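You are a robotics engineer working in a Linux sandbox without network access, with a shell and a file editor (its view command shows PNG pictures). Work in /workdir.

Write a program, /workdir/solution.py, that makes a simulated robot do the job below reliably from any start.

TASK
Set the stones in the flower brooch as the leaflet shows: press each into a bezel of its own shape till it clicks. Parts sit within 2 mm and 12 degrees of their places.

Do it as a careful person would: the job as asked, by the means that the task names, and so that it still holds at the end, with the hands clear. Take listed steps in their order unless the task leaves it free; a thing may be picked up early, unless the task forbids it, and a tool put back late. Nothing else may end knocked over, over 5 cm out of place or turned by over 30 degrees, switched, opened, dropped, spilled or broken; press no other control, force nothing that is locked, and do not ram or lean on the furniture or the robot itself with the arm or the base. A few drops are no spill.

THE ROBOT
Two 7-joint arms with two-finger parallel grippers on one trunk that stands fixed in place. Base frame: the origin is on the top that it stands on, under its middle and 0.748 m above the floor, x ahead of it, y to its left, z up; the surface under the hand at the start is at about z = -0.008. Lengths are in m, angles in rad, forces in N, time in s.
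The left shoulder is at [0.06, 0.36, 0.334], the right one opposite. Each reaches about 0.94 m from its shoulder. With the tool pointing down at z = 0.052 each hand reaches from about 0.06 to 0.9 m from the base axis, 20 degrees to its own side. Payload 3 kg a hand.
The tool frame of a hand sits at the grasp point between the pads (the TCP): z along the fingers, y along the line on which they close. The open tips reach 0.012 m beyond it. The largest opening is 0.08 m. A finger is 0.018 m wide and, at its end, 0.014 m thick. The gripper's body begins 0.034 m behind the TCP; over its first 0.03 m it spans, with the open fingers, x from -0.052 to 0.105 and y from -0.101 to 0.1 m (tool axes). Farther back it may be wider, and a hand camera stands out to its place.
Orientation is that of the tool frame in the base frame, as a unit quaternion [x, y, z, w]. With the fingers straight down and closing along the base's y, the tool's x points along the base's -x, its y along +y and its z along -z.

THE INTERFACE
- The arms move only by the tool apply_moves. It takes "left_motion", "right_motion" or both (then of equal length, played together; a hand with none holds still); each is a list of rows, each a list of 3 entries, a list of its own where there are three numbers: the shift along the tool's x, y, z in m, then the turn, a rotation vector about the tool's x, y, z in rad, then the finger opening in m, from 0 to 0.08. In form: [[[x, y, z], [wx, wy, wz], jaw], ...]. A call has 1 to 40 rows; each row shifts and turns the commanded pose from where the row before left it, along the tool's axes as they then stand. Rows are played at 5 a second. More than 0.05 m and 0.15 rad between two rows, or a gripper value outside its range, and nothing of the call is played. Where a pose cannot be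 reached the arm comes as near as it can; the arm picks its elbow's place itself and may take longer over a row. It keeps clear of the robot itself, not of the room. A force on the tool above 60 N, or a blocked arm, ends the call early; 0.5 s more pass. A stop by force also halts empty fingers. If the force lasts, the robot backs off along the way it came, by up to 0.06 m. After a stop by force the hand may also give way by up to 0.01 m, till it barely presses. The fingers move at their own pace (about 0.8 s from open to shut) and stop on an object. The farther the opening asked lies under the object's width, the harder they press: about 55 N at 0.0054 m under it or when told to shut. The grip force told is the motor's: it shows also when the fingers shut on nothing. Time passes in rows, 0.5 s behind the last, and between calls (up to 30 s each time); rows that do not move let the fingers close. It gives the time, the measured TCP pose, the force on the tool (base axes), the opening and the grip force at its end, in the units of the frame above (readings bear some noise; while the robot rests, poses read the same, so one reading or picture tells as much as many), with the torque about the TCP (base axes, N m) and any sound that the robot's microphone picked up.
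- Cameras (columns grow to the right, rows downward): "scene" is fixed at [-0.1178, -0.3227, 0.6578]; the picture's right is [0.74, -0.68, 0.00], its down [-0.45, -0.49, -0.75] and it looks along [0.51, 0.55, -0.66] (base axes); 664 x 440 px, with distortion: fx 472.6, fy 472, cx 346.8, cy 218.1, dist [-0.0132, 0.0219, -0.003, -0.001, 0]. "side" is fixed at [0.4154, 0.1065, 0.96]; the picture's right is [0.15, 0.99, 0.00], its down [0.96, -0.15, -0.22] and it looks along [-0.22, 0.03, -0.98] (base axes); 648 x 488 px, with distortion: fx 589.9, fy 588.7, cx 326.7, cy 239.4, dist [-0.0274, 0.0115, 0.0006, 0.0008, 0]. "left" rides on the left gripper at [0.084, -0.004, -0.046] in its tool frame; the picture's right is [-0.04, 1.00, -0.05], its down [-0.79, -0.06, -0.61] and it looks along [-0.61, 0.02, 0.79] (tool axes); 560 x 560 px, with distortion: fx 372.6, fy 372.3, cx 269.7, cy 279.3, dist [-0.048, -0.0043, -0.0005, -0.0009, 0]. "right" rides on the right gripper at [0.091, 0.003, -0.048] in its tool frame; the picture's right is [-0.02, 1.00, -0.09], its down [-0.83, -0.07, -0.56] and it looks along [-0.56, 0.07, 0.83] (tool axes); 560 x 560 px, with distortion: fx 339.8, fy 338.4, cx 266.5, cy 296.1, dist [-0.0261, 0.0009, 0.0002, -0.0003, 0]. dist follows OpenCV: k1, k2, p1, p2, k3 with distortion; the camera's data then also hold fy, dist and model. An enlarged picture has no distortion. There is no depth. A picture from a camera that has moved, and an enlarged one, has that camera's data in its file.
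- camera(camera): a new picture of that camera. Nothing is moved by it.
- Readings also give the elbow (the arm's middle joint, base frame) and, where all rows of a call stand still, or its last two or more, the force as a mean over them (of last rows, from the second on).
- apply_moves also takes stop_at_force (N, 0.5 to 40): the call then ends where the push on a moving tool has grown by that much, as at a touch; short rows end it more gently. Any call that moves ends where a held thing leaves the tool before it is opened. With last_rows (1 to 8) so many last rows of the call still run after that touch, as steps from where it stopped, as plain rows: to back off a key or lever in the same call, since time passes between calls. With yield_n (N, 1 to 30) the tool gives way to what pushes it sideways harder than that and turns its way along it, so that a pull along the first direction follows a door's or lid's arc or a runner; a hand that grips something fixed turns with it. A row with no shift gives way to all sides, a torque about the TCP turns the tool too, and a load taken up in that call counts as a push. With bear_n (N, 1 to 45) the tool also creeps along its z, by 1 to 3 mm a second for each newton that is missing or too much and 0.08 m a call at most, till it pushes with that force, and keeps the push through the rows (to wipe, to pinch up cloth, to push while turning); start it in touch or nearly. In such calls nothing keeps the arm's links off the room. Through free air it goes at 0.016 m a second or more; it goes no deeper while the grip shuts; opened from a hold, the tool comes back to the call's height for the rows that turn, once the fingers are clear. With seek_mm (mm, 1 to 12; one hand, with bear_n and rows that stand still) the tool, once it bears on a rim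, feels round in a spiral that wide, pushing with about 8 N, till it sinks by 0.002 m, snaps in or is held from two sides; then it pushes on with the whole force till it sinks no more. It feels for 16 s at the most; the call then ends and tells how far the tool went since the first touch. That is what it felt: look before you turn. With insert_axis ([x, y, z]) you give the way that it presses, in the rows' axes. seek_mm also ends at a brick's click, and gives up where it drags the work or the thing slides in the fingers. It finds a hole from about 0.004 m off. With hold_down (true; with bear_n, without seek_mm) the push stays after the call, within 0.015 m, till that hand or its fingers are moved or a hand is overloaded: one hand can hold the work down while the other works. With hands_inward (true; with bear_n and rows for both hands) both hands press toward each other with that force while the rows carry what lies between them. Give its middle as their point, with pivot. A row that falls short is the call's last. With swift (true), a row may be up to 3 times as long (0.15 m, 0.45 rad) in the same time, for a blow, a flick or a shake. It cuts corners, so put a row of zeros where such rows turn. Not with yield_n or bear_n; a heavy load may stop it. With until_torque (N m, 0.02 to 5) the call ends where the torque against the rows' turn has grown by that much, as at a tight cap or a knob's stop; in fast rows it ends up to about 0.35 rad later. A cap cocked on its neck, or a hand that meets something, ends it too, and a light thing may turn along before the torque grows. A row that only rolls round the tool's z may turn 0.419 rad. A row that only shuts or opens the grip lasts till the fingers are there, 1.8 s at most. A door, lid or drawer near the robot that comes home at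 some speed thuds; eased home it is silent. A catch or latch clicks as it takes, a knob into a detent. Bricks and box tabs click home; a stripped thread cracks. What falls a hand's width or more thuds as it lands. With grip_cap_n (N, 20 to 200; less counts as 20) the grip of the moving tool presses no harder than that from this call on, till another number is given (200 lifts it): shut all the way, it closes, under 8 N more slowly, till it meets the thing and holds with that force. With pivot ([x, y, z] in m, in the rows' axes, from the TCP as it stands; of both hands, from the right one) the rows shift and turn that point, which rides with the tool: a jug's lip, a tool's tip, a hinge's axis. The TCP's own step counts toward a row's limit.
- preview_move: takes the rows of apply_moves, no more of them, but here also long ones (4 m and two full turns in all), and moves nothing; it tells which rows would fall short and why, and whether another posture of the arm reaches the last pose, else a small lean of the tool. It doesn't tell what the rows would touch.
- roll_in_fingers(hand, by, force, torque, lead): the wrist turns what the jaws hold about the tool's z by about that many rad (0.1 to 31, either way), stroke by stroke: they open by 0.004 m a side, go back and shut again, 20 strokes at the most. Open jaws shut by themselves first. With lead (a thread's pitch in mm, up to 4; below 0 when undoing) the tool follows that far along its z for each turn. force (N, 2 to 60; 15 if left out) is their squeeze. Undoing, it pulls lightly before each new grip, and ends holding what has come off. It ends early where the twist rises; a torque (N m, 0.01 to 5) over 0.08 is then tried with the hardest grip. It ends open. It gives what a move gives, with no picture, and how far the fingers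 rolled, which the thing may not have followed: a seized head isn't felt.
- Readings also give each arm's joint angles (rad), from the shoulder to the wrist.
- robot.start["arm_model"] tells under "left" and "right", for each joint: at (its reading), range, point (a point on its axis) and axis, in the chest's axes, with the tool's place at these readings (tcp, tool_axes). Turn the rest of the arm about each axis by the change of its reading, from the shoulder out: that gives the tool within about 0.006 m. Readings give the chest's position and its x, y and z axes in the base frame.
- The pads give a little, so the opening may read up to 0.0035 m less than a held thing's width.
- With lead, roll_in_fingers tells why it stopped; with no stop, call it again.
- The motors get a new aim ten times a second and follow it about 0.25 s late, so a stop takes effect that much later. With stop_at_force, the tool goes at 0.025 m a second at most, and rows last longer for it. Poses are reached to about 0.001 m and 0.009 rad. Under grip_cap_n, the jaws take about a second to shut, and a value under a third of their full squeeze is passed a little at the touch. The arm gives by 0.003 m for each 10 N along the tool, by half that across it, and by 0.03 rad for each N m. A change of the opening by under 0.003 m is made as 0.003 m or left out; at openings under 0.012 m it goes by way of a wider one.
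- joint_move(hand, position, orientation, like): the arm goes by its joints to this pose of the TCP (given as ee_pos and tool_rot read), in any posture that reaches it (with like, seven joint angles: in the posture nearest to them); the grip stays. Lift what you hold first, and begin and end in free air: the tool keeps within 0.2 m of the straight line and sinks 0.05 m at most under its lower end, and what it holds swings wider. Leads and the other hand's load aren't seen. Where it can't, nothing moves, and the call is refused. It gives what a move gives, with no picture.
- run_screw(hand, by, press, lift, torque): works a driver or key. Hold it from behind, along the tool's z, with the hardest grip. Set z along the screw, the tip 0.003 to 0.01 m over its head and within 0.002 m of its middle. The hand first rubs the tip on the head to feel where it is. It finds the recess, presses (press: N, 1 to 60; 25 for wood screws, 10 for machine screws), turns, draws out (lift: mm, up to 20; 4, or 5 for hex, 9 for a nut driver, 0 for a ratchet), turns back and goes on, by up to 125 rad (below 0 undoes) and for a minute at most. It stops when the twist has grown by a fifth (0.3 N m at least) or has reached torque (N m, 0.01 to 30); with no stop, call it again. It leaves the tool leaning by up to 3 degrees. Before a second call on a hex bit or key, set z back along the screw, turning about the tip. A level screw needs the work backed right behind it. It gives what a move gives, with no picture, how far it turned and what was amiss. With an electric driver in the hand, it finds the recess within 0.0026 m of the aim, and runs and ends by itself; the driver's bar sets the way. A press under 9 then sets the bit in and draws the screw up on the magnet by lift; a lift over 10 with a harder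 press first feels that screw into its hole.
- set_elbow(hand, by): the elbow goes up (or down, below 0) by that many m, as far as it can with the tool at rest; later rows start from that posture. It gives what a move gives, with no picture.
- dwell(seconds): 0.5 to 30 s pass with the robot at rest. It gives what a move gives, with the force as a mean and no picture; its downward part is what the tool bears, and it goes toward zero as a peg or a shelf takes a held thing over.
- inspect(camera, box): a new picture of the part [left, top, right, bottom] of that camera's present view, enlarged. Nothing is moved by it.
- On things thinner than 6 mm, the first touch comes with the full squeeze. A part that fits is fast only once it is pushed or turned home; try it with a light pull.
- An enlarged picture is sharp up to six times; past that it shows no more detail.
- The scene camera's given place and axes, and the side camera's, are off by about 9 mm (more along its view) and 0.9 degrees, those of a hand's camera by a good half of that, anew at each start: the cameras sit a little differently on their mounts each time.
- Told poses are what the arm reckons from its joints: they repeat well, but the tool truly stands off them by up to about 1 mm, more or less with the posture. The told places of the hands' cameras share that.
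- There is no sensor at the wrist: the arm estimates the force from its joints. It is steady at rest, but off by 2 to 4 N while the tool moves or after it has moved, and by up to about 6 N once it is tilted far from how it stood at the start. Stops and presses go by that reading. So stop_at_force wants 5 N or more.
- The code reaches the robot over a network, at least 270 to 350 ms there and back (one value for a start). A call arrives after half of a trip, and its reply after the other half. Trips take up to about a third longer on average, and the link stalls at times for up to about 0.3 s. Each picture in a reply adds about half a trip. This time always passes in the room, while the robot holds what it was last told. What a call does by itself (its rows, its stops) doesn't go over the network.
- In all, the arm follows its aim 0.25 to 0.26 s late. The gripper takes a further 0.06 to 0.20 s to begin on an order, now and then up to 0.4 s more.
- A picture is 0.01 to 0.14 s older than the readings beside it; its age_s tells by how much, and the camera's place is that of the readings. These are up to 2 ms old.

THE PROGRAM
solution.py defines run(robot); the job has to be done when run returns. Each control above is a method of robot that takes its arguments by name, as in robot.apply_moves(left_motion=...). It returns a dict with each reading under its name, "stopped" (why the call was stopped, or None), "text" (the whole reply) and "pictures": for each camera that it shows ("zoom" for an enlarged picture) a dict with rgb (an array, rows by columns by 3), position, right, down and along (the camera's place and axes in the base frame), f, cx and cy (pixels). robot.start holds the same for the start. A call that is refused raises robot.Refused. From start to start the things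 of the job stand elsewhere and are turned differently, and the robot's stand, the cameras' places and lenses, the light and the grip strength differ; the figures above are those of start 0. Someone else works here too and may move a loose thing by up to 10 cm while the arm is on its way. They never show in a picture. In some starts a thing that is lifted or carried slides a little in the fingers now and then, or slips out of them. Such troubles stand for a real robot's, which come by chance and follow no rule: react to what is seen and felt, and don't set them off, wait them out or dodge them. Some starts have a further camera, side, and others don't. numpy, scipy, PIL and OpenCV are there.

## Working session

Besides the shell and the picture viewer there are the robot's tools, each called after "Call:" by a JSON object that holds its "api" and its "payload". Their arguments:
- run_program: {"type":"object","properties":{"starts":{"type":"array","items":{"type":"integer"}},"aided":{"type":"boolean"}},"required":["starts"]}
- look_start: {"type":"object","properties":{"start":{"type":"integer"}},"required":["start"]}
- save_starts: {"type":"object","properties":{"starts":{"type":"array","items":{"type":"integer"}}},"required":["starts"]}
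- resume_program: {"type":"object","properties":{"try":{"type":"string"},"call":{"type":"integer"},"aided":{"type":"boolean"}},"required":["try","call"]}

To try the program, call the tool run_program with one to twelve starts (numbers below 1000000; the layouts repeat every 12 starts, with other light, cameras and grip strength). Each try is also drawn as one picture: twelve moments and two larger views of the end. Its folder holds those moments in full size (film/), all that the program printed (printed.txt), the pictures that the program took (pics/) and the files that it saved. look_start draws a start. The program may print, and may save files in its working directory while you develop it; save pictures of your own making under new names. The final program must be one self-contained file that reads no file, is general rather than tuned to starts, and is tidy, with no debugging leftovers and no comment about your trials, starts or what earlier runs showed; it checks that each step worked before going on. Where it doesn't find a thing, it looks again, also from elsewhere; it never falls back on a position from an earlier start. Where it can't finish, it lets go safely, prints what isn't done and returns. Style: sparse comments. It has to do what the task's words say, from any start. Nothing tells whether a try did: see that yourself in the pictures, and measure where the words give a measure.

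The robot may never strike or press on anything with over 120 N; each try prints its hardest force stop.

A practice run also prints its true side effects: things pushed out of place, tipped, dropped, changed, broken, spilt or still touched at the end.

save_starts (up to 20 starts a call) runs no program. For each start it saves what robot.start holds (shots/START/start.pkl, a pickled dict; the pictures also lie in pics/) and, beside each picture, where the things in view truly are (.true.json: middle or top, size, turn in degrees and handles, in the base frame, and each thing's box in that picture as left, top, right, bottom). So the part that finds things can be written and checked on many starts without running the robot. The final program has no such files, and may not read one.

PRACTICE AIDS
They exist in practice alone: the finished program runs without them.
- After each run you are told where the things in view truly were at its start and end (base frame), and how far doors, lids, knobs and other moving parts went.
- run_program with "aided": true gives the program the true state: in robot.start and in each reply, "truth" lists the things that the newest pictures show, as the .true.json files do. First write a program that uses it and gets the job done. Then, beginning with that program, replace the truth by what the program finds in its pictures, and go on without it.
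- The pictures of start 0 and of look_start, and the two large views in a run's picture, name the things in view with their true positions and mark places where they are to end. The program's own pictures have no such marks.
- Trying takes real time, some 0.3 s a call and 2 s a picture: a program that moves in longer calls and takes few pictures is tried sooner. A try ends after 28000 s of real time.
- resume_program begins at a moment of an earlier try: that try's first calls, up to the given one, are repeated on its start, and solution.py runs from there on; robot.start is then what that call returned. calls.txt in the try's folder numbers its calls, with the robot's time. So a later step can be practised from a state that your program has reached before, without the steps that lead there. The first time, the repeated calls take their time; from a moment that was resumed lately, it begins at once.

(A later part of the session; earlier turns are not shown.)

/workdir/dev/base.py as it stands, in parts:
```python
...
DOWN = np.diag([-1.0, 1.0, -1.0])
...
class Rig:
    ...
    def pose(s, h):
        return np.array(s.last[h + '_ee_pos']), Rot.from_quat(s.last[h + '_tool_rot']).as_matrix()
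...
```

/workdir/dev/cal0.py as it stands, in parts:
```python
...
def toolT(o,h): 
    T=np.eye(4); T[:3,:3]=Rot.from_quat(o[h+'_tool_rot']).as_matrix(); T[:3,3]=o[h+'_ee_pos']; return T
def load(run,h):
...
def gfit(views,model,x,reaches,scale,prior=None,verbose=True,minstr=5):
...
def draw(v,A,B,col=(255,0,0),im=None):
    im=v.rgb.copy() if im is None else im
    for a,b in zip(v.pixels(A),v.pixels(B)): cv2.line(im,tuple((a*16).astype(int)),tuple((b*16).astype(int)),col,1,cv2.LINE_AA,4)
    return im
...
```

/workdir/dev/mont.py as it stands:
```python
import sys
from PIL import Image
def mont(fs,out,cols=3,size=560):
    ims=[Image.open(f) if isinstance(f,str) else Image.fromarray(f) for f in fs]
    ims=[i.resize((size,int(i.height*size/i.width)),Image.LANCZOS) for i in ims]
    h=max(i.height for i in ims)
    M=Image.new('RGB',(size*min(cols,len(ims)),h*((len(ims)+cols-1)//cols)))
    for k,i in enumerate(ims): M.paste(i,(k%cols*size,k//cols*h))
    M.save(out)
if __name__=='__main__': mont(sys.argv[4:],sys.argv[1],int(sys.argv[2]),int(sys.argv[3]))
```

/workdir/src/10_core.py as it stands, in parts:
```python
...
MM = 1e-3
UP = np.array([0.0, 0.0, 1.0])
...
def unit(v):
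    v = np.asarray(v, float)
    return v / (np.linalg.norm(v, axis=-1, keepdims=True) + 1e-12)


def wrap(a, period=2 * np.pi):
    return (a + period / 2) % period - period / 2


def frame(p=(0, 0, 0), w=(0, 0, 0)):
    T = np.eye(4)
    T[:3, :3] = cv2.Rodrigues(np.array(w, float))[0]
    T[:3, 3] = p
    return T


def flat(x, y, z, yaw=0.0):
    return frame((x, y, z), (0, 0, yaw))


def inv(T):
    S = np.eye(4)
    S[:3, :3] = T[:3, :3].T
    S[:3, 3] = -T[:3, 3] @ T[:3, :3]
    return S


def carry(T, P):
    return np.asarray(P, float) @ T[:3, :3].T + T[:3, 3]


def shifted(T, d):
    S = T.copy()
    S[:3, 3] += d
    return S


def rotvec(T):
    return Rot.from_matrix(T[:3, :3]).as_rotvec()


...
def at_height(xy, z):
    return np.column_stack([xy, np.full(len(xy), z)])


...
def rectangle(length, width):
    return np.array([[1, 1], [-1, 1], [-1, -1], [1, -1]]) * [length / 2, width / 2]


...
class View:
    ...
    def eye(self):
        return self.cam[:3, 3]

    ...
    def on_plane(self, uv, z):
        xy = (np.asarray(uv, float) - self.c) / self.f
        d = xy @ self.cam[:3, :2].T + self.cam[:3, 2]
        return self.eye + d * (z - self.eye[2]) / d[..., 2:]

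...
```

View /workdir/tmp/a.png

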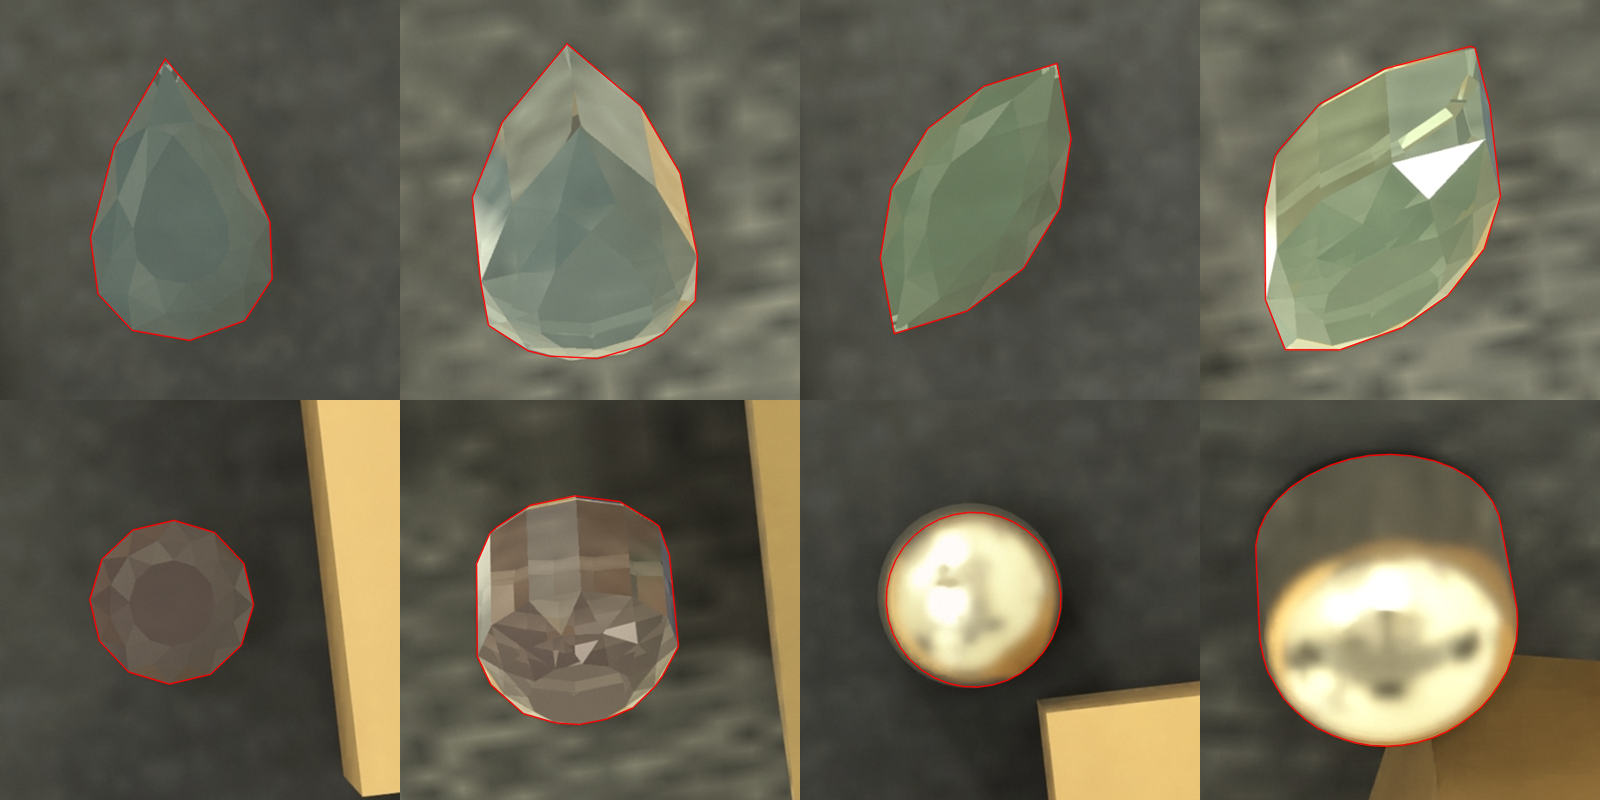

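```bash
cd /workdir; cat > src/20_shapes.py <<'E'


# ---------------------------------------------------------------- the kit's shapes (at scale 1)

def mirrored(half):
    half = np.array(half, float) * MM
    return np.vstack([half, (half[1:-1] * [1, -1])[::-1]])


def ngon(n, radius):
    a = np.arange(n) * 2 * np.pi / n
    return radius * np.column_stack([np.cos(a), np.sin(a)])


def outward(outline):
    return unit(np.roll(outline, -1, 0) - outline)[:, ::-1] * [1, -1]


def grown(outline, by):
    n = outward(outline)
    m = np.roll(n, 1, 0)
    return outline + by * (n + m) / (1 + (n * m).sum(1))[:, None]


OUTLINE = {
    "pearl": ngon(32, 7.5 * MM),
    "petal": mirrored([(11.12, 0), (4.6, 4.6), (-2.36, 7.09), (-6.84, 6.88), (-9.95, 4.44), (-11.12, 0)]),
    "leaf": mirrored([(12.5, 0), (7.97, 4.02), (2.79, 6.11), (-2.79, 6.11), (-7.97, 4.02), (-12.5, 0)]),
    "bud": ngon(12, 6.5 * MM),
}


def solid(kind):
    o = OUTLINE[kind]
    rings = [(grown(o, -0.5 * MM), 0), (o, 0.55)]
    if kind == "pearl":
        rings += [(o * np.cos(a), 6.75 + 6.25 * np.sin(a)) for a in np.linspace(0, 1.4, 8)]
    else:
        c = o.mean(0)
        rings += [(o, 7.35), (c + 0.795 * ((o + np.roll(o, -1, 0)) / 2 - c), 9.3), (c + 0.53 * (o - c), 10.3)]
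    return np.vstack([at_height(ring, z * MM) for ring, z in rings])


SOLID = {kind: solid(kind) for kind in OUTLINE}
E
cat > dev/geo2.py <<'E'
exec(open('/workdir/dev/cal0.py').read().split("if __name__")[0]); exec(open('src/20_shapes.py').read())
V,M=load('004_start0','right'); c=np.load('tmp/cal0.npy'); C=M@frame(c[:3],c[3:6])
for v in V: v.cam=v.tool@C
S=1.039; B=flat(*c[6:10])
f=lambda k,px,ox=0:carry(inv(B),V[k].on_plane((np.array(px)-[ox,0])*560/620,c[8]+.005))[:,:2]/S*1e3
print(f(9,[(327,361),(316,275),(292,68),(240,345),(36,303),(402,326),(597,245),(385,425),(285,437)]).T)
print(f(11,[(889,184),(694,390),(1000,171),(1235,329),(860,513),(1103,485)],620).T)
def bez(q):
    cx,r,lx,ly,la,bx,by,ba,pa=q[:9]; out=[('pearl',cx,0,pa)]
    for i in range(5):
        a=np.pi+i*2*np.pi/5; out.append(('petal',cx+r*np.cos(a),r*np.sin(a),a+np.pi))
    for s in (1,-1): out+=[('leaf',lx,s*ly,s*la),('bud',bx,s*by,s*ba)]
    return out
def model(x,v,k,sel):
    q=x[3:]; clr,ch,ou,zf,zc,zt=q[9:15]*MM; A=[];Bb=[];vis=[]
    for n,bx,by,ba in bez(q):
        T=inv(v.cam)@shifted(B,x[18+3*k:21+3*k])@flat(0,x[0],x[2],x[1])@flat(bx*MM*S,by*MM*S,0,ba); o=OUTLINE[n] if n!='pearl' else ngon(16,7.5*MM)
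        e=unit(inv(T)[:3,3]); fc=outward(o)@e[:2]
        for off,z,m in ((ou,zt,fc>-2),(ou,0,fc>.2),(ch,zt,fc>-2),(clr,zc,(fc<0)|(e[2]>.9)),(clr,zf,fc<-.55)):
            P=carry(T,at_height(grown(o,off),z)*S); A.append(P);Bb.append(np.roll(P,-1,0));vis.append(m)
    P=carry(inv(v.cam)@shifted(B,x[18+3*k:21+3*k]),at_height(rectangle(*c[10:12]),0)); A.append(P);Bb.append(np.roll(P,-1,0));vis.append(np.ones(4,bool))
    if sel is None: sel=np.concatenate(vis)
    return np.vstack(A)[sel],np.vstack(Bb)[sel],sel
a=f(9,[(327,361),(316,275),(292,68)]); b=f(11,[(1000,171),(1235,329),(1103,485)],620); d=b[1]-b[0]
ks=(9,11,37,39,41,43); vs=[V[k] for k in ks]
x0=np.r_[0,0,0,a[0,0],a[0,0]-a[2,0]-12.9,(b[0]+b[1])/2,np.arctan2(d[1],d[0]),b[2],0,0,.25,.9,1.7,2,4.2,5,np.zeros(18)]
sc=np.r_[1e-3,.01,1e-5,1,1,1,1,.1,1,1,.1,.1,[.3]*6,[1e-3]*18]
x=gfit(vs,model,x0,[8,6,5,4,4,3,3,2,2],sc,lambda x:(x-x0)/sc*3); print(x[:3]*1e3,x[3:18],x[18:]*1e3)
mont([draw(v,*model(x,v,k,None)[:2],col=(0,0,255)) for k,v in enumerate(vs) if k in(0,2,4)],'tmp/a.png',3,640)
E
python3 dev/geo2.py
```

```text
[[-23.631 -34.82  -61.716 -26.969 -35.376 -27.009 -34.506 -14.569 -14.507]
 [  0.666   0.528   0.514 -10.254 -35.804  10.798  36.981   7.154  -5.844]]
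[[ 21.238  40.534  21.239  40.781  55.537  55.582]
 [ -5.554 -28.641   6.3    29.096 -12.667  13.272]]
med px [0.139 0.142 0.15  0.142 0.128 0.108]
[-0.044  0.145  0.26 ] [-23.957  25.119  30.965  17.485   0.873  55.942  12.993  -0.001   0.158   0.368   0.984   1.854   1.726   3.618   4.245] [ 0.358 -0.264 -0.369  0.208  0.136 -0.565  0.25  -0.26   0.098  0.252  0.087 -0.15   0.156  0.015 -0.129  0.097  0.037  0.017]
```

View /workdir/tmp/a.png

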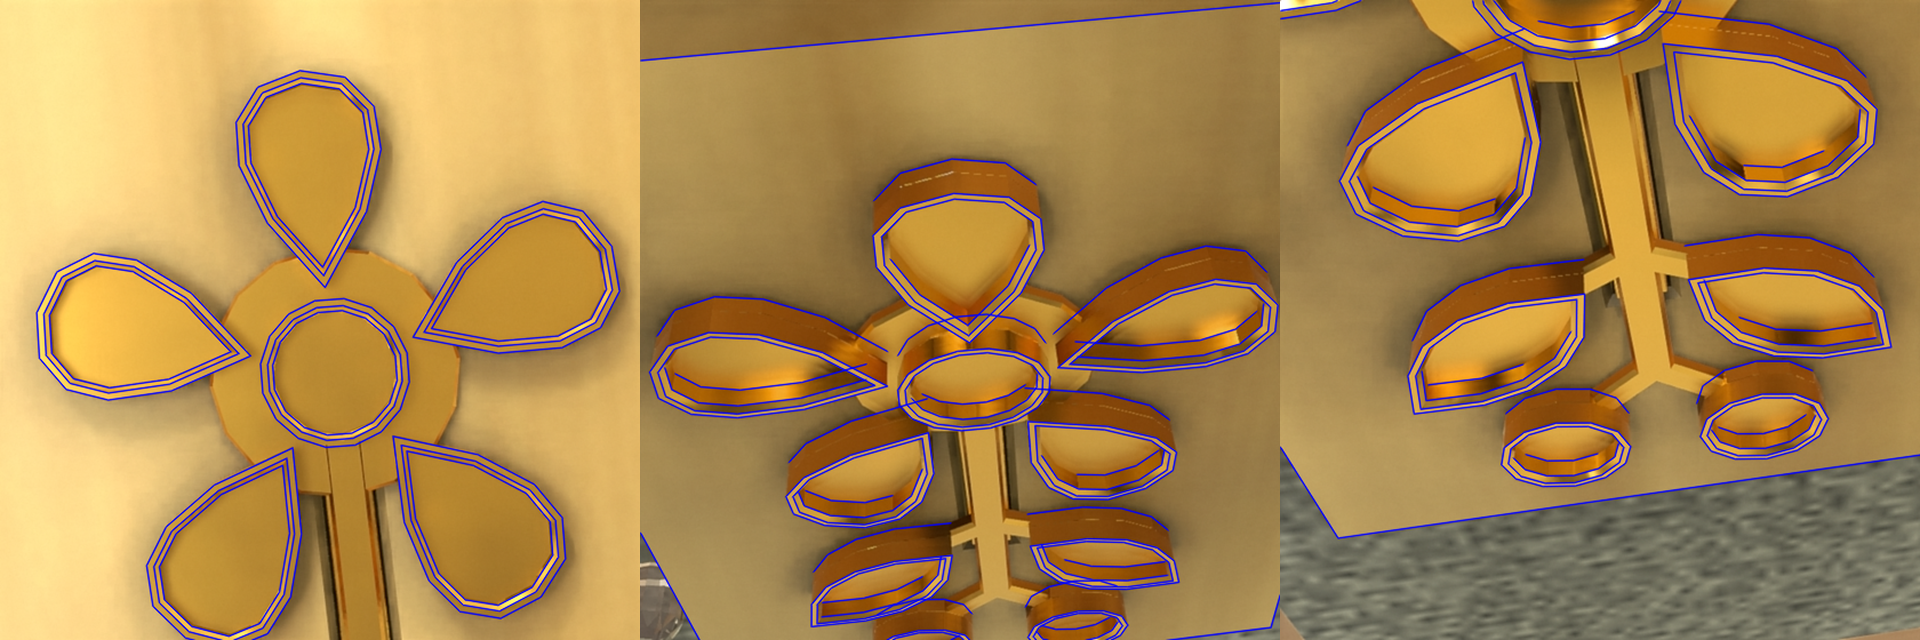

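```bash
cd /workdir; cat > dev/e3.py <<'E'
def run(robot):
    g = Rig(robot); h='right'
    c = np.array(robot.start['right_ee_pos'])
    def mv(d, n=1):
        nonlocal c
        d=np.array(d)*1e-3; c = c + d
        o = robot.apply_moves(right_motion=[[(DOWN@d/n).tolist(), [0, 0, 0], 0.08]]*n); g.last=o
        print(d*1e3, np.round((o['right_ee_pos']-c)*1e3,1), np.round(Rot.from_matrix(DOWN.T@g.pose(h)[1]).as_rotvec()*1e3))
    mv([-200,100,0],6); mv([0,0,-180],5)
    for i in range(8): mv([0,0,-1])
    for i in range(4): mv([0,0,3])
    for i in range(4): mv([0,0,-3])
    for i in range(3): mv([0,0,10]); mv([0,0,-10])
    for i in range(8): mv([0.4,0,0])
    for i in range(4): mv([0,2,0])
    for i in range(3): mv([0,0,40]); mv([0,0,-40],10)
E
cat dev/base.py dev/e3.py > solution.py
```

```text
(no output)
```

Call:
{"api": "run_program", "payload": {"starts": [0], "aided": true}}

```text
start 0: the program ran to its end; ended at 53 s after 42 calls; force stops 0; side effects: none; picture: runs/005_start0/film.png
truly, at the start (base frame, m): blue petal stone middle [0.447, 0.024, -0.003], turned -119.0 degrees; blue petal stone middle [0.103, 0.241, -0.003], turned -159.0 degrees; blue petal stone middle [0.351, -0.029, 0.009], turned -164.0 degrees; blue petal stone middle [0.418, 0.073, -0.003], turned -164.0 degrees; blue petal stone middle [0.349, 0.188, 0.009], turned 92.0 degrees; green leaf stone middle [0.356, 0.083, 0.009], turned -124.0 degrees; green leaf stone middle [0.365, 0.276, 0.009], turned -146.0 degrees; pink bud stone middle [0.218, 0.045, 0.009], turned 146.0 degrees; pink bud stone middle [0.107, -0.045, -0.003], turned -47.0 degrees; brooch pearl middle [0.215, 0.204, 0.011], turned -60.0 degrees; leaflet middle [0.579, 0.139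, 0.127], turned -87.0 degrees; pink tiara crystal middle [0.389, -0.178, 0.008], turned -46.0 degrees; green tiara crystal middle [0.393, -0.226, 0.008], turned -66.0 degrees; brooch frame middle [0.278, 0.115, 0.018], turned -86.0 degrees; round tiara pearl middle [0.303, -0.189, 0.009], turned -86.0 degrees; round tiara pearl middle [0.349, -0.23, 0.009], turned -86.0 degrees
truly, at the end (base frame, m): blue petal stone middle [0.447, 0.024, -0.003], turned -119.0 degrees; blue petal stone middle [0.103, 0.241, -0.003], turned -159.0 degrees; blue petal stone middle [0.351, -0.029, 0.009], turned -164.0 degrees; blue petal stone middle [0.418, 0.073, -0.003], turned -164.0 degrees; blue petal stone middle [0.349, 0.188, 0.009], turned 92.0 degrees; green leaf stone middle [0.356, 0.083, 0.009], turned -124.0 degrees; green leaf stone middle [0.365, 0.276, 0.009], turned -146.0 degrees; pink bud stone middle [0.218, 0.045, 0.009], turned 146.0 degrees; pink bud stone middle [0.107, -0.045, -0.003], turned -47.0 degrees; brooch pearl middle [0.215, 0.204, 0.011], turned -60.0 degrees; brooch frame middle [0.278, 0.115, 0.018], turned -86.0 degrees; black project board middle [0.299, 0.117, 0.005], turned -86.0 degrees; round tiara pearl middle [0.303, -0.189, 0.009], turned -86.0 degrees; round tiara pearl middle [0.256, -0.19, 0.009], turned -86.0 degrees; pink tiara crystal middle [0.389, -0.178, 0.008], turned -46.0 degrees; leaflet middle [0.579, 0.139, 0.127], turned -87.0 degrees
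[-200.  100.    0.] [-0.8  0.5 -0.1] [ 0. -4.  2.]
[   0.    0. -180.] [ 0.2  0.7 -1. ] [0. 0. 0.]
[ 0.  0. -1.] [ 0.3  0.5 -0.8] [0. 0. 0.]
[ 0.  0. -1.] [ 0.1  0.6 -0.7] [0. 0. 0.]
[ 0.  0. -1.] [ 0.1  0.4 -0.5] [-2.  0.  0.]
[ 0.  0. -1.] [ 0.1  0.6 -0.6] [-2.  0.  0.]
[ 0.  0. -1.] [ 0.1  0.5 -0.4] [-2.  0.  0.]
[ 0.  0. -1.] [ 0.3  0.6 -0.5] [-2.  0.  0.]
[ 0.  0. -1.] [ 0.3  0.5 -0.1] [-2.  0.  0.]
[ 0.  0. -1.] [ 0.4  0.6 -0.3] [-2.  0.  0.]
[0. 0. 3.] [ 0.4  0.3 -0.8] [0. 0. 0.]
[0. 0. 3.] [ 0.2  0.4 -0.1] [-2.  0.  0.]
[0. 0. 3.] [ 0.2  0.7 -0. ] [-2.  0.  0.]
[0. 0. 3.] [0.  0.5 0.3] [-2.  0.  0.]
[ 0.  0. -3.] [ 0.2  0.7 -0. ] [0. 0. 0.]
[ 0.  0. -3.] [ 0.1  0.6 -0.3] [0. 0. 0.]
[ 0.  0. -3.] [ 0.4  0.5 -0. ] [-2.  0.  0.]
[ 0.  0. -3.] [0.3 0.7 0.1] [-2.  0.  0.]
[ 0.  0. 10.] [-0.3  0.1 -0.8] [-2.  0.  0.]
[  0.   0. -10.] [0.7 0.5 0.1] [-2.  0.  0.]
[ 0.  0. 10.] [-0.5  0.2 -0.3] [-2.  0.  0.]
[  0.   0. -10.] [ 0.5  0.6 -0.7] [-2.  0.  0.]
[ 0.  0. 10.] [ 0.   0.1 -0.4] [-2.  0.  0.]
[  0.   0. -10.] [0.4 0.3 0.6] [-2.  0.  0.]
[0.4 0.  0. ] [-0.2  0.2  0.6] [-2.  0.  0.]
[0.4 0.  0. ] [ 0.2  1.  -0. ] [-2.  0.  0.]
[0.4 0.  0. ] [ 0.4  0.2 -0.2] [-2.  0.  0.]
[0.4 0.  0. ] [-0.1  0.3 -0.1] [-2.  0.  0.]
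[0.4 0.  0. ] [ 0.5  0.9 -0.1] [-2.  0.  0.]
[0.4 0.  0. ] [ 0.1  0.9 -0.1] [-2.  0.  0.]
[0.4 0.  0. ] [-0.1  0.6 -0.1] [-2.  0.  0.]
[0.4 0.  0. ] [ 0.6  0.6 -0.3] [-2.  0.  0.]
[0. 2. 0.] [ 0.3  0.5 -0.4] [0. 0. 0.]
[0. 2. 0.] [ 0.5  0.6 -0.5] [0. 0. 0.]
[0. 2. 0.] [ 0.5  0.1 -0.5] [0. 0. 0.]
[0. 2. 0.] [ 0.5  0.5 -0.4] [0. 0. 0.]
[ 0.  0. 40.] [-0.1  0.5 -0. ] [-2. -2.  0.]
[  0.   0. -40.] [ 0.7  0.5 -0.8] [0. 0. 0.]
[ 0.  0. 40.] [ 0.1 -0.  -0.1] [-2.  0.  0.]
[  0.   0. -40.] [ 0.5  0.2 -0.6] [0. 0. 0.]
[ 0.  0. 40.] [-0.4  0.6 -0. ] [-2.  0.  0.]
[  0.   0. -40.] [ 0.4 -0.3 -0. ] [0. 0. 0.]
```

```bash
cd /workdir; cat > dev/arm0.py <<'E'
import pickle
DOWN=frame(w=(0,np.pi,0))
class A0:
    def __init__(s,robot,h):
        s.r=robot; s.h=h; s.o=robot.start; s.cmd=s.pose; s.jaw=0.08
    @property
    def pose(s): return frame(s.o[s.h+'_ee_pos'],Rot.from_quat(s.o[s.h+'_tool_rot']).as_rotvec())
    def go(s,T,jaw=None,step=0.04,hold=0,say='',**kw):
        if jaw is not None: s.jaw=jaw
        d=T[:3,3]-s.cmd[:3,3]; w=rotvec(inv(s.cmd)@T); n=int(max(1,np.ceil(np.linalg.norm(d)/step),np.ceil(np.linalg.norm(w)/.14)))
        rows=[[((s.cmd@frame(w=w*i/n))[:3,:3].T@d/n).tolist(),(w/n).tolist(),s.jaw] for i in range(n)]+[[[0,0,0],[0,0,0],s.jaw]]*hold
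        s.o=o=s.r.apply_moves(**{s.h+'_motion':rows},**kw)
        ex={k:v for k,v in o.items() if not k.startswith(('left_','right_','chest','head')) and 'allow a turn' not in k and k not in('t','text','truth','pictures') and v}
        s.cmd=s.pose if o['stopped'] or any('reach' in k for k in ex) or 'bear_n' in kw else T
        if say or ex: print(say,'at',np.round(s.pose[:3,3]*1e3,1),'err',np.round((s.pose-T)[:3,3]*1e3,1),'F',o[s.h+'_ft_force'],'w',o[s.h+'_width'],o[s.h+'_gripper_force'],ex)
        return o
    def look(s,near=None):
        o=s.r.inspect(camera=s.h,box=[180,300,380,500])
        if near is not None: print([(t['name'],t['centre'],t['yaw'],t['tilt']) for t in o['truth'] if 'yaw' in t and np.linalg.norm(t['centre']-near)<0.015 or 'frame' in t['name']])
E
cat > dev/e4.py <<'E'
def run(robot):
    L=A0(robot,'left'); R=A0(robot,'right'); S=1.039
    R.go(flat(.35,-.35,.33)@DOWN); L.go(flat(.38,.3,.3)@DOWN)
    B=flat(.27786,.11635,.0188,-1.49835)
    jobs=[('petal',flat(.3492,.1888,.0042,1.6157),B@flat((-24+25.1*np.cos(.6283))*S*MM,25.1*np.sin(.6283)*S*MM,.002,.6283+np.pi),flat(-.0048,0,0,np.pi),.0147),
          ('leaf',flat(.3563,.0838,.0042,-2.155),B@flat(.031*S,-.0175*S,.002,-.873),flat(0,0,0,0),.0127),
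          ('bud',flat(.2179,.0457,.0042,2.545-np.pi),B@flat(.056*S,.013*S,.002,0),flat(0,0,0,np.pi/4),.0131)]
    for k,(n,P,Q,G,w) in enumerate(jobs):
        G=G@flat(0,0,.012+.004)@DOWN
        L.go(shifted(P@G,UP*.04),w+.004,say=n); L.go(P@G,step=.01,stop_at_force=8,say='down'); L.look(P[:3,3])
        L.go(L.cmd,0,say='shut'); L.go(shifted(L.cmd,UP*.04),step=.02,say='up'); 
        L.go(shifted(Q@G,UP*.02),say='over'); L.go(shifted(Q@G,UP*.005),say='near'); L.look(Q[:3,3])
        if k==0:
            for z in (3,2,1,0,-1,-2,-3,-4,-5,-6,-7):
                o=L.go(shifted(Q@G,UP*z*MM),say='z%d'%z)
                if 'click' in o['text']: break
        elif k==1:
            L.go(shifted(Q@G,UP*-.012+[.001,0,0]),step=.001,stop_at_force=25,say='saf')
        else:
            L.go(shifted(Q@G,UP*.003)); L.go(L.cmd,hold=8,bear_n=20,say='bear')
        L.look(Q[:3,3]); L.go(L.cmd,hold=1,say='still')
        L.go(shifted(Q@G,UP*.0003),say='relax')
        L.go(L.cmd,w+.005,say='open'); L.go(shifted(L.cmd,UP*.02),step=.01,say='up'); L.look(Q[:3,3])
        L.go(shifted(L.cmd,UP*.02))
E
cat src/10_core.py src/20_shapes.py dev/arm0.py dev/e4.py > solution.py
```

```text
(no output)
```

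Call:
{"api": "run_program", "payload": {"starts": [0], "aided": true}}

```text
start 0: the program ran to its end; ended at 89 s after 61 calls; force stops 0; side effects: none; picture: runs/006_start0/film.png
truly, at the start (base frame, m): blue petal stone middle [0.447, 0.024, -0.003], turned -119.0 degrees; blue petal stone middle [0.103, 0.241, -0.003], turned -159.0 degrees; blue petal stone middle [0.351, -0.029, 0.009], turned -164.0 degrees; blue petal stone middle [0.418, 0.073, -0.003], turned -164.0 degrees; blue petal stone middle [0.349, 0.188, 0.009], turned 92.0 degrees; green leaf stone middle [0.356, 0.083, 0.009], turned -124.0 degrees; green leaf stone middle [0.365, 0.276, 0.009], turned -146.0 degrees; pink bud stone middle [0.218, 0.045, 0.009], turned 146.0 degrees; pink bud stone middle [0.107, -0.045, -0.003], turned -47.0 degrees; brooch pearl middle [0.215, 0.204, 0.011], turned -60.0 degrees; leaflet middle [0.579, 0.139, 0.127], turned -87.0 degrees; pink tiara crystal middle [0.389, -0.178, 0.008], turned -46.0 degrees; green tiara crystal middle [0.393, -0.226, 0.008], turned -66.0 degrees; brooch frame middle [0.278, 0.115, 0.018], turned -86.0 degrees; round tiara pearl middle [0.303, -0.189, 0.009], turned -86.0 degrees; round tiara pearl middle [0.349, -0.23, 0.009], turned -86.0 degrees
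truly, at the end (base frame, m): blue petal stone middle [0.447, 0.024, -0.003], turned -119.0 degrees; blue petal stone middle [0.103, 0.241, -0.003], turned -159.0 degrees; blue petal stone middle [0.35, -0.028, 0.009], turned -164.0 degrees; blue petal stone middle [0.418, 0.073, -0.003], turned -164.0 degrees; blue petal stone middle [0.293, 0.121, 0.026], turned 130.0 degrees; green leaf stone middle [0.262, 0.083, 0.026], turned -135.0 degrees; green leaf stone middle [0.365, 0.276, 0.009], turned -146.0 degrees; pink bud stone middle [0.295, 0.06, 0.026], turned 94.0 degrees; pink bud stone middle [0.107, -0.045, -0.003], turned -47.0 degrees; brooch pearl middle [0.214, 0.205, 0.011], turned -60.0 degrees; brooch frame middle [0.278, 0.115, 0.018], turned -86.0 degrees; black project board middle [0.298, 0.118, 0.005], turned -86.0 degrees; round tiara pearl middle [0.303, -0.189, 0.009], turned -86.0 degrees; round tiara pearl middle [0.256, -0.19, 0.009], turned -86.0 degrees; pink tiara crystal middle [0.389, -0.178, 0.008], turned -46.0 degrees; leaflet middle [0.579, 0.139, 0.127], turned -87.0 degrees
-0.1, -1.8] w 0.0113 54.3 {}
[('green leaf stone', [0.261, 0.083, 0.031], -136.0, 0), ('brooch frame', [0.278, 0.115, 0.018], -86.0, 0)]
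saf at [262.7  82.1  36.6] err [-0.4 -0.8 11.8] F [0.6, 1.2, 0.2] w 0.0113 55.1 {'stopped': "stopped in row 15 (left hand): the force on the tool changed by as much as was asked; the commanded pose now lies on the row's line, as far along as the tool got", 'heard': 'snap', 'stopped in row 15 (left hand)': "the force on the tool changed by as much as was asked; the commanded pose now lies on the row's line, as far along as the tool got"}
[('green leaf stone', [0.262, 0.082, 0.026], -136.0, 0), ('brooch frame', [0.278, 0.114, 0.018], -86.0, 0)]
still at [262.1  82.8  36.7] err [-0.6  0.7  0.1] F [2.1, 0.2, -1.5] w 0.0113 55.1 {}
relax at [261.7  83.6  37. ] err [-0.4  0.7 -0.1] F [2.7, -1.7, -1.9] w 0.0113 54.8 {}
open at [261.7  83.6  37. ] err [-0.4  0.7 -0.1] F [0.5, -0.3, -1.6] w 0.0171 0.1 {}
up at [261.   84.   57.1] err [-1.1  1.1  0. ] F [0.5, 0.5, -2.8] w 0.0171 0.0 {}
[('green leaf stone', [0.261, 0.083, 0.026], -136.0, 0), ('brooch frame', [0.277, 0.115, 0.018], -87.0, 0)]
bud at [217.2  46.4  60.6] err [-0.7  0.7  0.4] F [1.9, -1.4, -0.7] w 0.0171 0.0 {}
down at [217.3  47.3  20.1] err [-0.6  1.6 -0.1] F [1.1, -1.4, 0.1] w 0.0171 0.0 {}
[('pink bud stone', [0.217, 0.046, 0.009], 146.0, 0), ('brooch frame', [0.277, 0.115, 0.018], -87.0, 0)]
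shut at [217.4  47.3  20.2] err [-0.5  1.6  0. ] F [1.1, -1.4, -0.1] w 0.0116 54.7 {}
up at [217.3  46.8  60.4] err [-0.6  1.1  0.2] F [1.9, 0.4, -1.9] w 0.0116 55.4 {}
over at [294.5  60.   56.5] err [-1.   0.7 -0.3] F [-0.1, -0.8, 0.1] w 0.0116 54.4 {}
near at [294.8  59.9  41.4] err [-0.7  0.6 -0.4] F [0.8, 0.1, -1.7] w 0.0116 54.3 {}
[('pink bud stone', [0.294, 0.061, 0.031], 94.0, 0), ('brooch frame', [0.277, 0.115, 0.018], -87.0, 0)]
bear at [295.8  59.4  37. ] err [ 0.3  0.1 -2.8] F [-1.7, 2.9, 20.3] w 0.0116 54.9 {'heard': 'snap'}
[('pink bud stone', [0.295, 0.06, 0.026], 94.0, 0), ('brooch frame', [0.278, 0.116, 0.018], -86.0, 0)]
still at [295.8  59.2  37. ] err [ 0.  -0.2  0. ] F [-1.4, 2.6, 20.2] w 0.0116 54.9 {}
relax at [295.9  59.1  37. ] err [ 0.4 -0.2 -0.1] F [-1.4, 1.7, 20.5] w 0.0116 55.2 {}
open at [295.9  59.1  37.1] err [ 0.4 -0.2  0. ] F [0.1, -1.3, -0.2] w 0.0186 0.2 {}
up at [293.9  60.6  49.5] err [-1.6  1.3 -7.6] F [0.8, -0.3, -0.5] w 0.0186 0.1 {}
[('pink bud stone', [0.295, 0.06, 0.026], 94.0, 0), ('brooch frame', [0.278, 0.115, 0.018], -86.0, 0)]
```

```bash
cd /workdir; head -28 runs/006_start0/printed.txt | cut -c1-260; P=runs/006_start0/pics; python3 dev/mont.py tmp/a.png 4 400 $(ls $P/*zoom.png | head -8)
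```

```text
petal at [349.  183.8  59.5] err [-0.4 -0.2 -0.7] F [0.7, 1.3, -0.9] w 0.0186 0.2 {}
down at [349.2 184.3  20.4] err [-0.2  0.3  0.2] F [-0.7, -0.5, -0.5] w 0.0186 0.1 {}
[('blue petal stone', [0.349, 0.188, 0.009], 92.0, 0), ('brooch frame', [0.278, 0.115, 0.018], -86.0, 0)]
shut at [349.1 184.4  20.3] err [-0.3  0.4  0.1] F [-0.6, -0.3, -0.5] w 0.013 54.6 {}
up at [349.3 184.7  59.3] err [-0.1  0.7 -0.9] F [0.2, 0.8, -2.5] w 0.013 54.7 {}
over at [295.6 117.3  56.5] err [-0.4 -0.3 -0.3] F [0.1, -0.9, -0.5] w 0.013 55.0 {}
near at [295.8 117.7  41.5] err [-0.2  0.1 -0.3] F [0.8, -0.4, -1.2] w 0.013 55.3 {}
[('blue petal stone', [0.293, 0.121, 0.031], 130.0, 0), ('brooch frame', [0.278, 0.115, 0.018], -86.0, 0)]
z3 at [295.8 117.8  39.5] err [-0.2  0.2 -0.3] F [0.6, -0.2, -1.2] w 0.013 55.1 {}
z2 at [295.6 117.9  38.5] err [-0.4  0.3 -0.3] F [0.8, -0.1, -1.1] w 0.013 54.6 {}
z1 at [295.5 117.7  36.8] err [-0.5  0.1 -1. ] F [0.6, -1.3, 2.2] w 0.013 55.5 {'heard': 'snap'}
z0 at [295.5 117.7  36.8] err [-0.5  0.1  0. ] F [0.3, -0.9, 3.4] w 0.013 54.1 {}
z-1 at [295.5 117.7  36.8] err [-0.5  0.1  1. ] F [-0.5, -0.2, 6.2] w 0.013 54.8 {}
z-2 at [295.6 117.6  36.8] err [-0.4 -0.   2. ] F [-0.9, 0.3, 9.3] w 0.013 55.1 {}
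z-3 at [295.7 117.6  36.8] err [-0.3 -0.   3. ] F [-1.6, 0.9, 12.4] w 0.013 54.5 {}
z-4 at [295.8 117.4  36.8] err [-0.2 -0.2  4. ] F [-1.9, 1.3, 15.4] w 0.013 54.9 {}
z-5 at [296.2 117.2  36.8] err [ 0.2 -0.4  5. ] F [-2.5, 1.6, 18.3] w 0.013 54.7 {}
z-6 at [296.2 117.2  36.7] err [ 0.2 -0.4  5.9] F [-1.8, 1.1, 20.4] w 0.013 55.5 {}
z-7 at [296.2 117.2  36.8] err [ 0.2 -0.4  7. ] F [-2.4, 1.8, 23.8] w 0.013 55.4 {}
[('blue petal stone', [0.294, 0.12, 0.026], 130.0, 0), ('brooch frame', [0.279, 0.114, 0.018], -86.0, 0)]
still at [296.2 117.2  36.8] err [ 0.2 -0.4  7. ] F [-2.4, 1.6, 23.8] w 0.013 54.9 {}
relax at [295.8 117.6  36.8] err [-0.2 -0.  -0.3] F [1.1, -1.5, 3.8] w 0.013 55.2 {}
open at [295.7 117.9  36.3] err [-0.3  0.3 -0.8] F [0.6, -0.7, -0.2] w 0.02 0.0 {}
up at [295.3 117.7  56.7] err [-0.7  0.1 -0.4] F [2.3, -1.9, -2.7] w 0.02 0.1 {}
[('blue petal stone', [0.293, 0.121, 0.026], 130.0, 0), ('brooch frame', [0.278, 0.115, 0.018], -86.0, 0)]
leaf at [356.2  83.5  59.6] err [-0.1 -0.3 -0.6] F [0.1, -1.2, -0.8] w 0.0171 0.0 {}
down at [356.1  83.9  19.9] err [-0.2  0.1 -0.3] F [0.3, 0.8, -0.1] w 0.0171 0.1 {}
[('green leaf stone', [0.356, 0.083, 0.009], -124.0, 0), ('brooch frame', [0.278, 0.115, 0.018], -86.0, 0)]
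```

View /workdir/tmp/a.png

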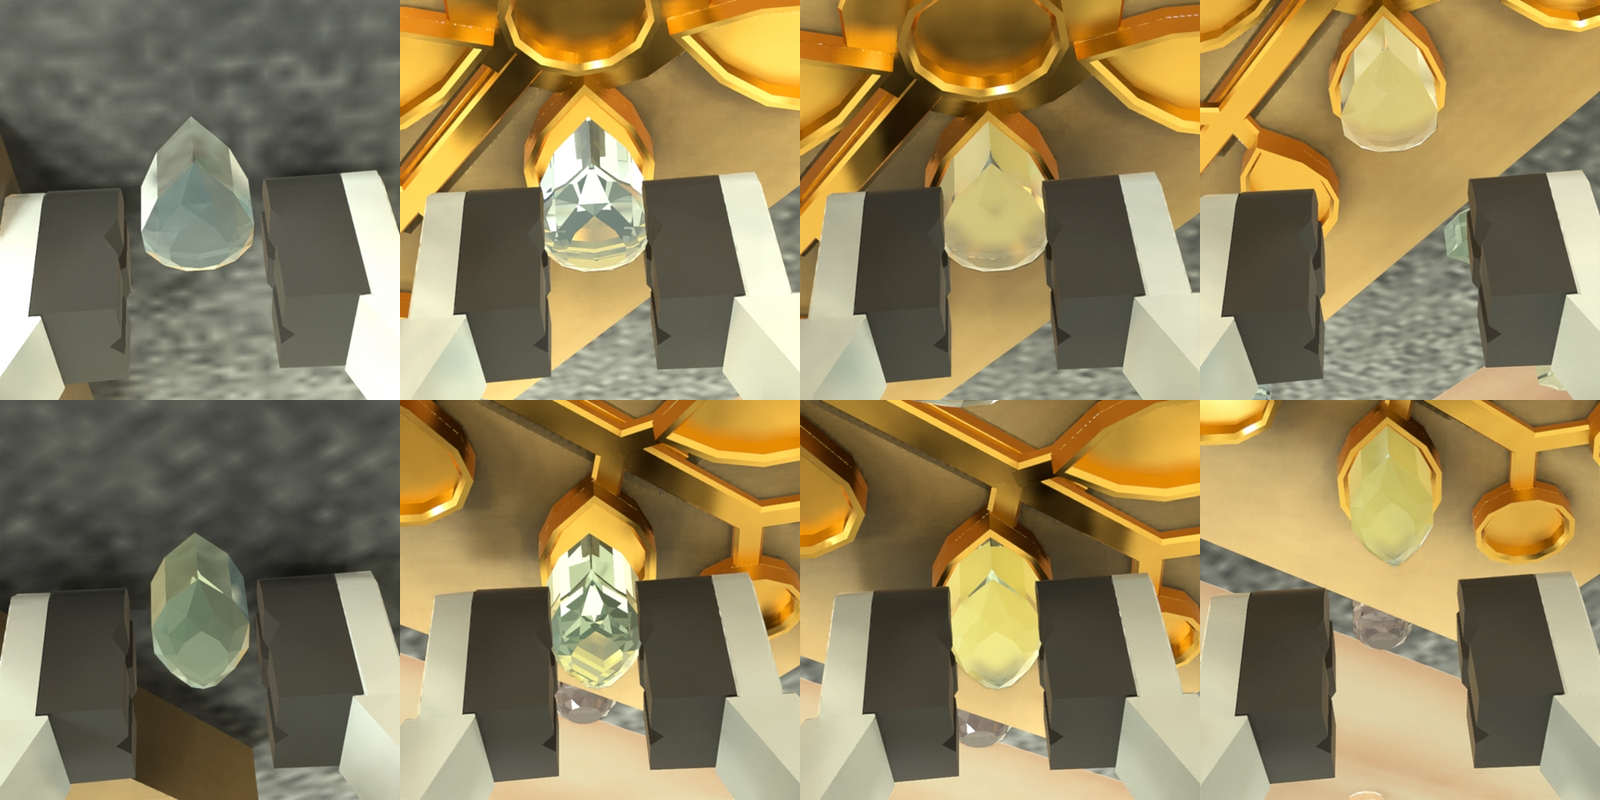

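```bash
cd /workdir; cat > src/50_kin.py <<'E'


# ---------------------------------------------------------------- kinematics

DOWN = frame(w=(0, np.pi, 0))


def dot(a, b):
    return (a * b).sum(-1)


def apply(T, p):
    return (T[..., :3, :3] @ p[..., None])[..., 0] + T[..., :3, 3]


def angle_about(axis, u, v):
    return np.arctan2(np.cross(u, v) @ axis, dot(u, v) - (u @ axis) * (v @ axis))


def two_angles(a, b, u, v, branch):
    """Angles about the perpendicular axes a and b such that Ra Rb u = v."""
    s, t = v @ a, u @ b
    mid = s[..., None] * a + t[..., None] * b + (branch * np.sqrt(dot(u, u) - s * s - t * t))[..., None] * np.cross(a, b)
    return angle_about(a, mid, v), angle_about(b, u, mid)


class Chain:
    """Forward and closed-form inverse kinematics of one arm, and spheres that cover its links."""

    def __init__(self, start, side):
        model = start["arm_model"][side]
        chest = frame(start["chest position"])
        chest[:3, :3] = np.array(start["chest axes"]).T
        self.zero = np.array(model["at"])
        self.low, self.high = np.array(model["range"]).T
        self.point = carry(chest, model["point"])
        self.axis = unit(np.array(model["axis"]) @ chest[:3, :3].T)
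        self.tool = chest @ frame(model["tcp"], Rot.from_matrix(np.array(model["tool_axes"]).T).as_rotvec())
        self.shoulder, _, upper, elbow, wrist = self.point[:5]
        s, a = self.shoulder, self.axis
        fore = a[4] * np.sign(a[4] @ (wrist - elbow))
        balls = [(0, s - h * UP, r) for h, r in ((0.29, 0.08), (0.21, 0.066), (0.13, 0.066))]
        balls += [(0, s + k * a[1], 0.062) for k in (-0.068, 0, 0.068)]
        balls += [(1, s + k * (upper - s), 0.062) for k in (0.35, 0.55, 0.75)]
        balls += [(2, elbow + k * a[3], 0.058) for k in (-0.052, 0.052)]
        balls += [(4, wrist - d * fore + k * a[5], r) for d, k, r in (
            (0.3, 0, 0.06), (0.22, 0, 0.058), (0.15, 0.06, 0.045), (0.08, 0.085, 0.04), (0, 0.075, 0.056), (0, 0, 0.055))]
        balls += [(5, carry(self.tool, (0, 0, -d)), 0.05) for d in (0.25, 0.2, 0.14)]
        self.link, self.centre, self.radius = (np.array(column) for column in zip(*balls))

    def joint(self, i, q):
        K = np.cross(np.eye(3), self.axis[i])
        d = (np.asarray(q) - self.zero[i])[..., None, None]
        T = np.zeros(d.shape[:-2] + (4, 4))
        T[..., :3, :3] = np.eye(3) + np.sin(d) * K + (1 - np.cos(d)) * (K @ K)
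        T[..., :3, 3] = self.point[i] - T[..., :3, :3] @ self.point[i]
        T[..., 3, 3] = 1
        return T

    def undo(self, i, q):
        return self.joint(i, 2 * self.zero[i] - q)

    def forward(self, Q):
        """Tool poses and sphere centres for the postures Q."""
        links = [self.joint(0, Q[..., 0])]
        for i in range(1, 7):
            links.append(links[-1] @ self.joint(i, Q[..., i]))
        return links[-1] @ self.tool, apply(np.stack(links, -3)[..., self.link, :, :], self.centre)

    def postures(self, T, count=72):
        """All postures that reach the tool pose T, sampled over the last joint."""
        q7, wrist_branch, shoulder_branch = (g.ravel() for g in np.meshgrid(
            np.linspace(self.low[6] + 0.1, self.high[6] - 0.1, count), (1, -1), (1, -1)))
        a, z, s, e, w = self.axis, self.zero, self.shoulder, self.point[3], self.point[4]
        G = T @ inv(self.tool) @ self.undo(6, q7)
        u, v = w - e, s - e
        with np.errstate(invalid="ignore"):
            span = apply(G, w) - s
            inner = np.arccos((u @ u + v @ v - dot(span, span)) / (2 * np.sqrt((u @ u) * (v @ v))))
            shut = angle_about(a[3], u, v)
            q4 = z[3] + shut - np.sign(shut) * inner
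            d5, d6 = two_angles(a[4], a[5], apply(np.linalg.inv(G), s) - w, apply(self.undo(3, q4), s) - w, wrist_branch)
            R = (G @ self.undo(5, z[5] + d6) @ self.undo(4, z[4] + d5) @ self.undo(3, q4))[:, :3, :3]
            d1, d2 = two_angles(a[0], a[1], np.tile(a[2], (len(R), 1)), R @ a[2], shoulder_branch)
            rest = (self.undo(1, z[1] + d2) @ self.undo(0, z[0] + d1))[:, :3, :3] @ R
            Q = np.column_stack([z[0] + d1, z[1] + d2, z[2] + angle_about(a[2], a[1], rest @ a[1]), q4, z[4] + d5, z[5] + d6, q7])
            middle = (self.low + self.high) / 2
            Q = middle + wrap(Q - middle)
            return Q[self.slack(Q).min(-1) > 0.03]

    def slack(self, Q):
        return np.minimum(Q - self.low, self.high - Q)

    def strain(self, Q):
        """How awkward a posture is: twisted, stretched or near a joint's end."""
        return (0.6 * Q[..., 2] ** 2 + 0.5 * Q[..., 4] ** 2 + 3 * np.exp(-self.slack(Q) / 0.12).sum(-1)
                + 8 * np.maximum(0, 1.0 - Q[..., 3]) ** 2)
E
cat > dev/k1.py <<'E'
exec(open('/workdir/dev/cal0.py').read().split("if __name__")[0]); exec(open('src/50_kin.py').read())
import time
st=pickle.load(open('shots/0/start.pkl','rb'))
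for run,h in(('004_start0','right'),('003_start0','left')):
  C=Chain(st,h); V,M=load(run,h)
  for v in V[::8]:
    q=np.array(v.o[h+'_joint angles']); T=toolT(v.o,h); t=time.time(); Q=C.postures(T); t=time.time()-t
    print((C.forward(q)[0]-T)[:3,3]*1e3,len(Q),abs(C.forward(Q)[0]-T).max().round(4),abs(Q-q).max(1).min().round(2),Q[C.strain(Q).argmin()].round(2),round(t,4))
# pole
def tri(obs):
    A=0;b=0
    for s,c,uv in obs:
        p=pickle.load(open(f'shots/{s}/start.pkl','rb'))['pictures'][c]; d=unit(p['along']+p['right']*(uv[0]-p['cx'])/p['f']+p['down']*(uv[1]-p['cy'])/p['f'])
        for y in (0,): print(s,c,uv,p['position']+d*(0-p['position'][1])/d[1])
tri([(0,'scene',(243,365)),(0,'scene',(130,190)),(0,'scene',(25,20)),(0,'scene',(188,405)),(11,'side',(256,370)),(11,'side',(200,5))])
E
python3 dev/k1.py
```

```text
[ 1.008 -0.401  0.776] 28 0.0001 0.08 [0.79 0.4  0.14 1.92 0.38 1.28 0.73] 0.0017
[-0.134  0.37   0.256] 69 0.0001 0.73 [-0.36  0.49  1.23  2.62 -0.81 -0.03 -3.16] 0.0016
[ 0.368  0.024 -0.202] 77 0.0001 0.2 [1.   0.11 0.21 2.69 2.23 0.31 0.58] 0.0012
[-0.213  0.844  0.244] 18 0.0001 0.05 [ 0.49  0.61  0.48  2.14 -0.55  0.51 -3.31] 0.0012
[ 0.559 -0.263  0.092] 20 0.0001 0.06 [ 0.79  0.65  0.49  2.06 -0.58  0.57 -3.31] 0.0011
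[0.624 0.292 0.085] 19 0.0001 0.03 [ 0.68  0.5   0.39  2.31 -0.48  0.4  -3.24] 0.0012
[-0.386 -0.238 -0.579] 40 0.0001 0.02 [ 1.41 -0.11 -0.31  2.14 -0.04  1.1   1.12] 0.0012
[ 0.292  0.182 -0.293] 53 0.0001 0.11 [ 0.92 -0.16  0.15  2.34 -0.26  1.56 -0.44] 0.0015
[ 0.158  0.384 -0.189] 83 0.0001 0.06 [ 0.18  0.1   0.47  2.96 -0.49  0.1  -0.44] 0.0012
[ 0.566 -0.695  0.148] 64 0.0001 1.29 [ 1.17  0.24 -0.69  2.86 -2.11 -0.18  1.04] 0.0012
0 scene (243, 365) [0.004 0.    0.134]
0 scene (130, 190) [-0.047  0.     0.435]
0 scene (25, 20) [-0.067  0.     0.566]
0 scene (188, 405) [-0.072  0.     0.133]
11 side (256, 370) [-0.048  0.     0.108]
11 side (200, 5) [-0.083  0.     0.448]
```

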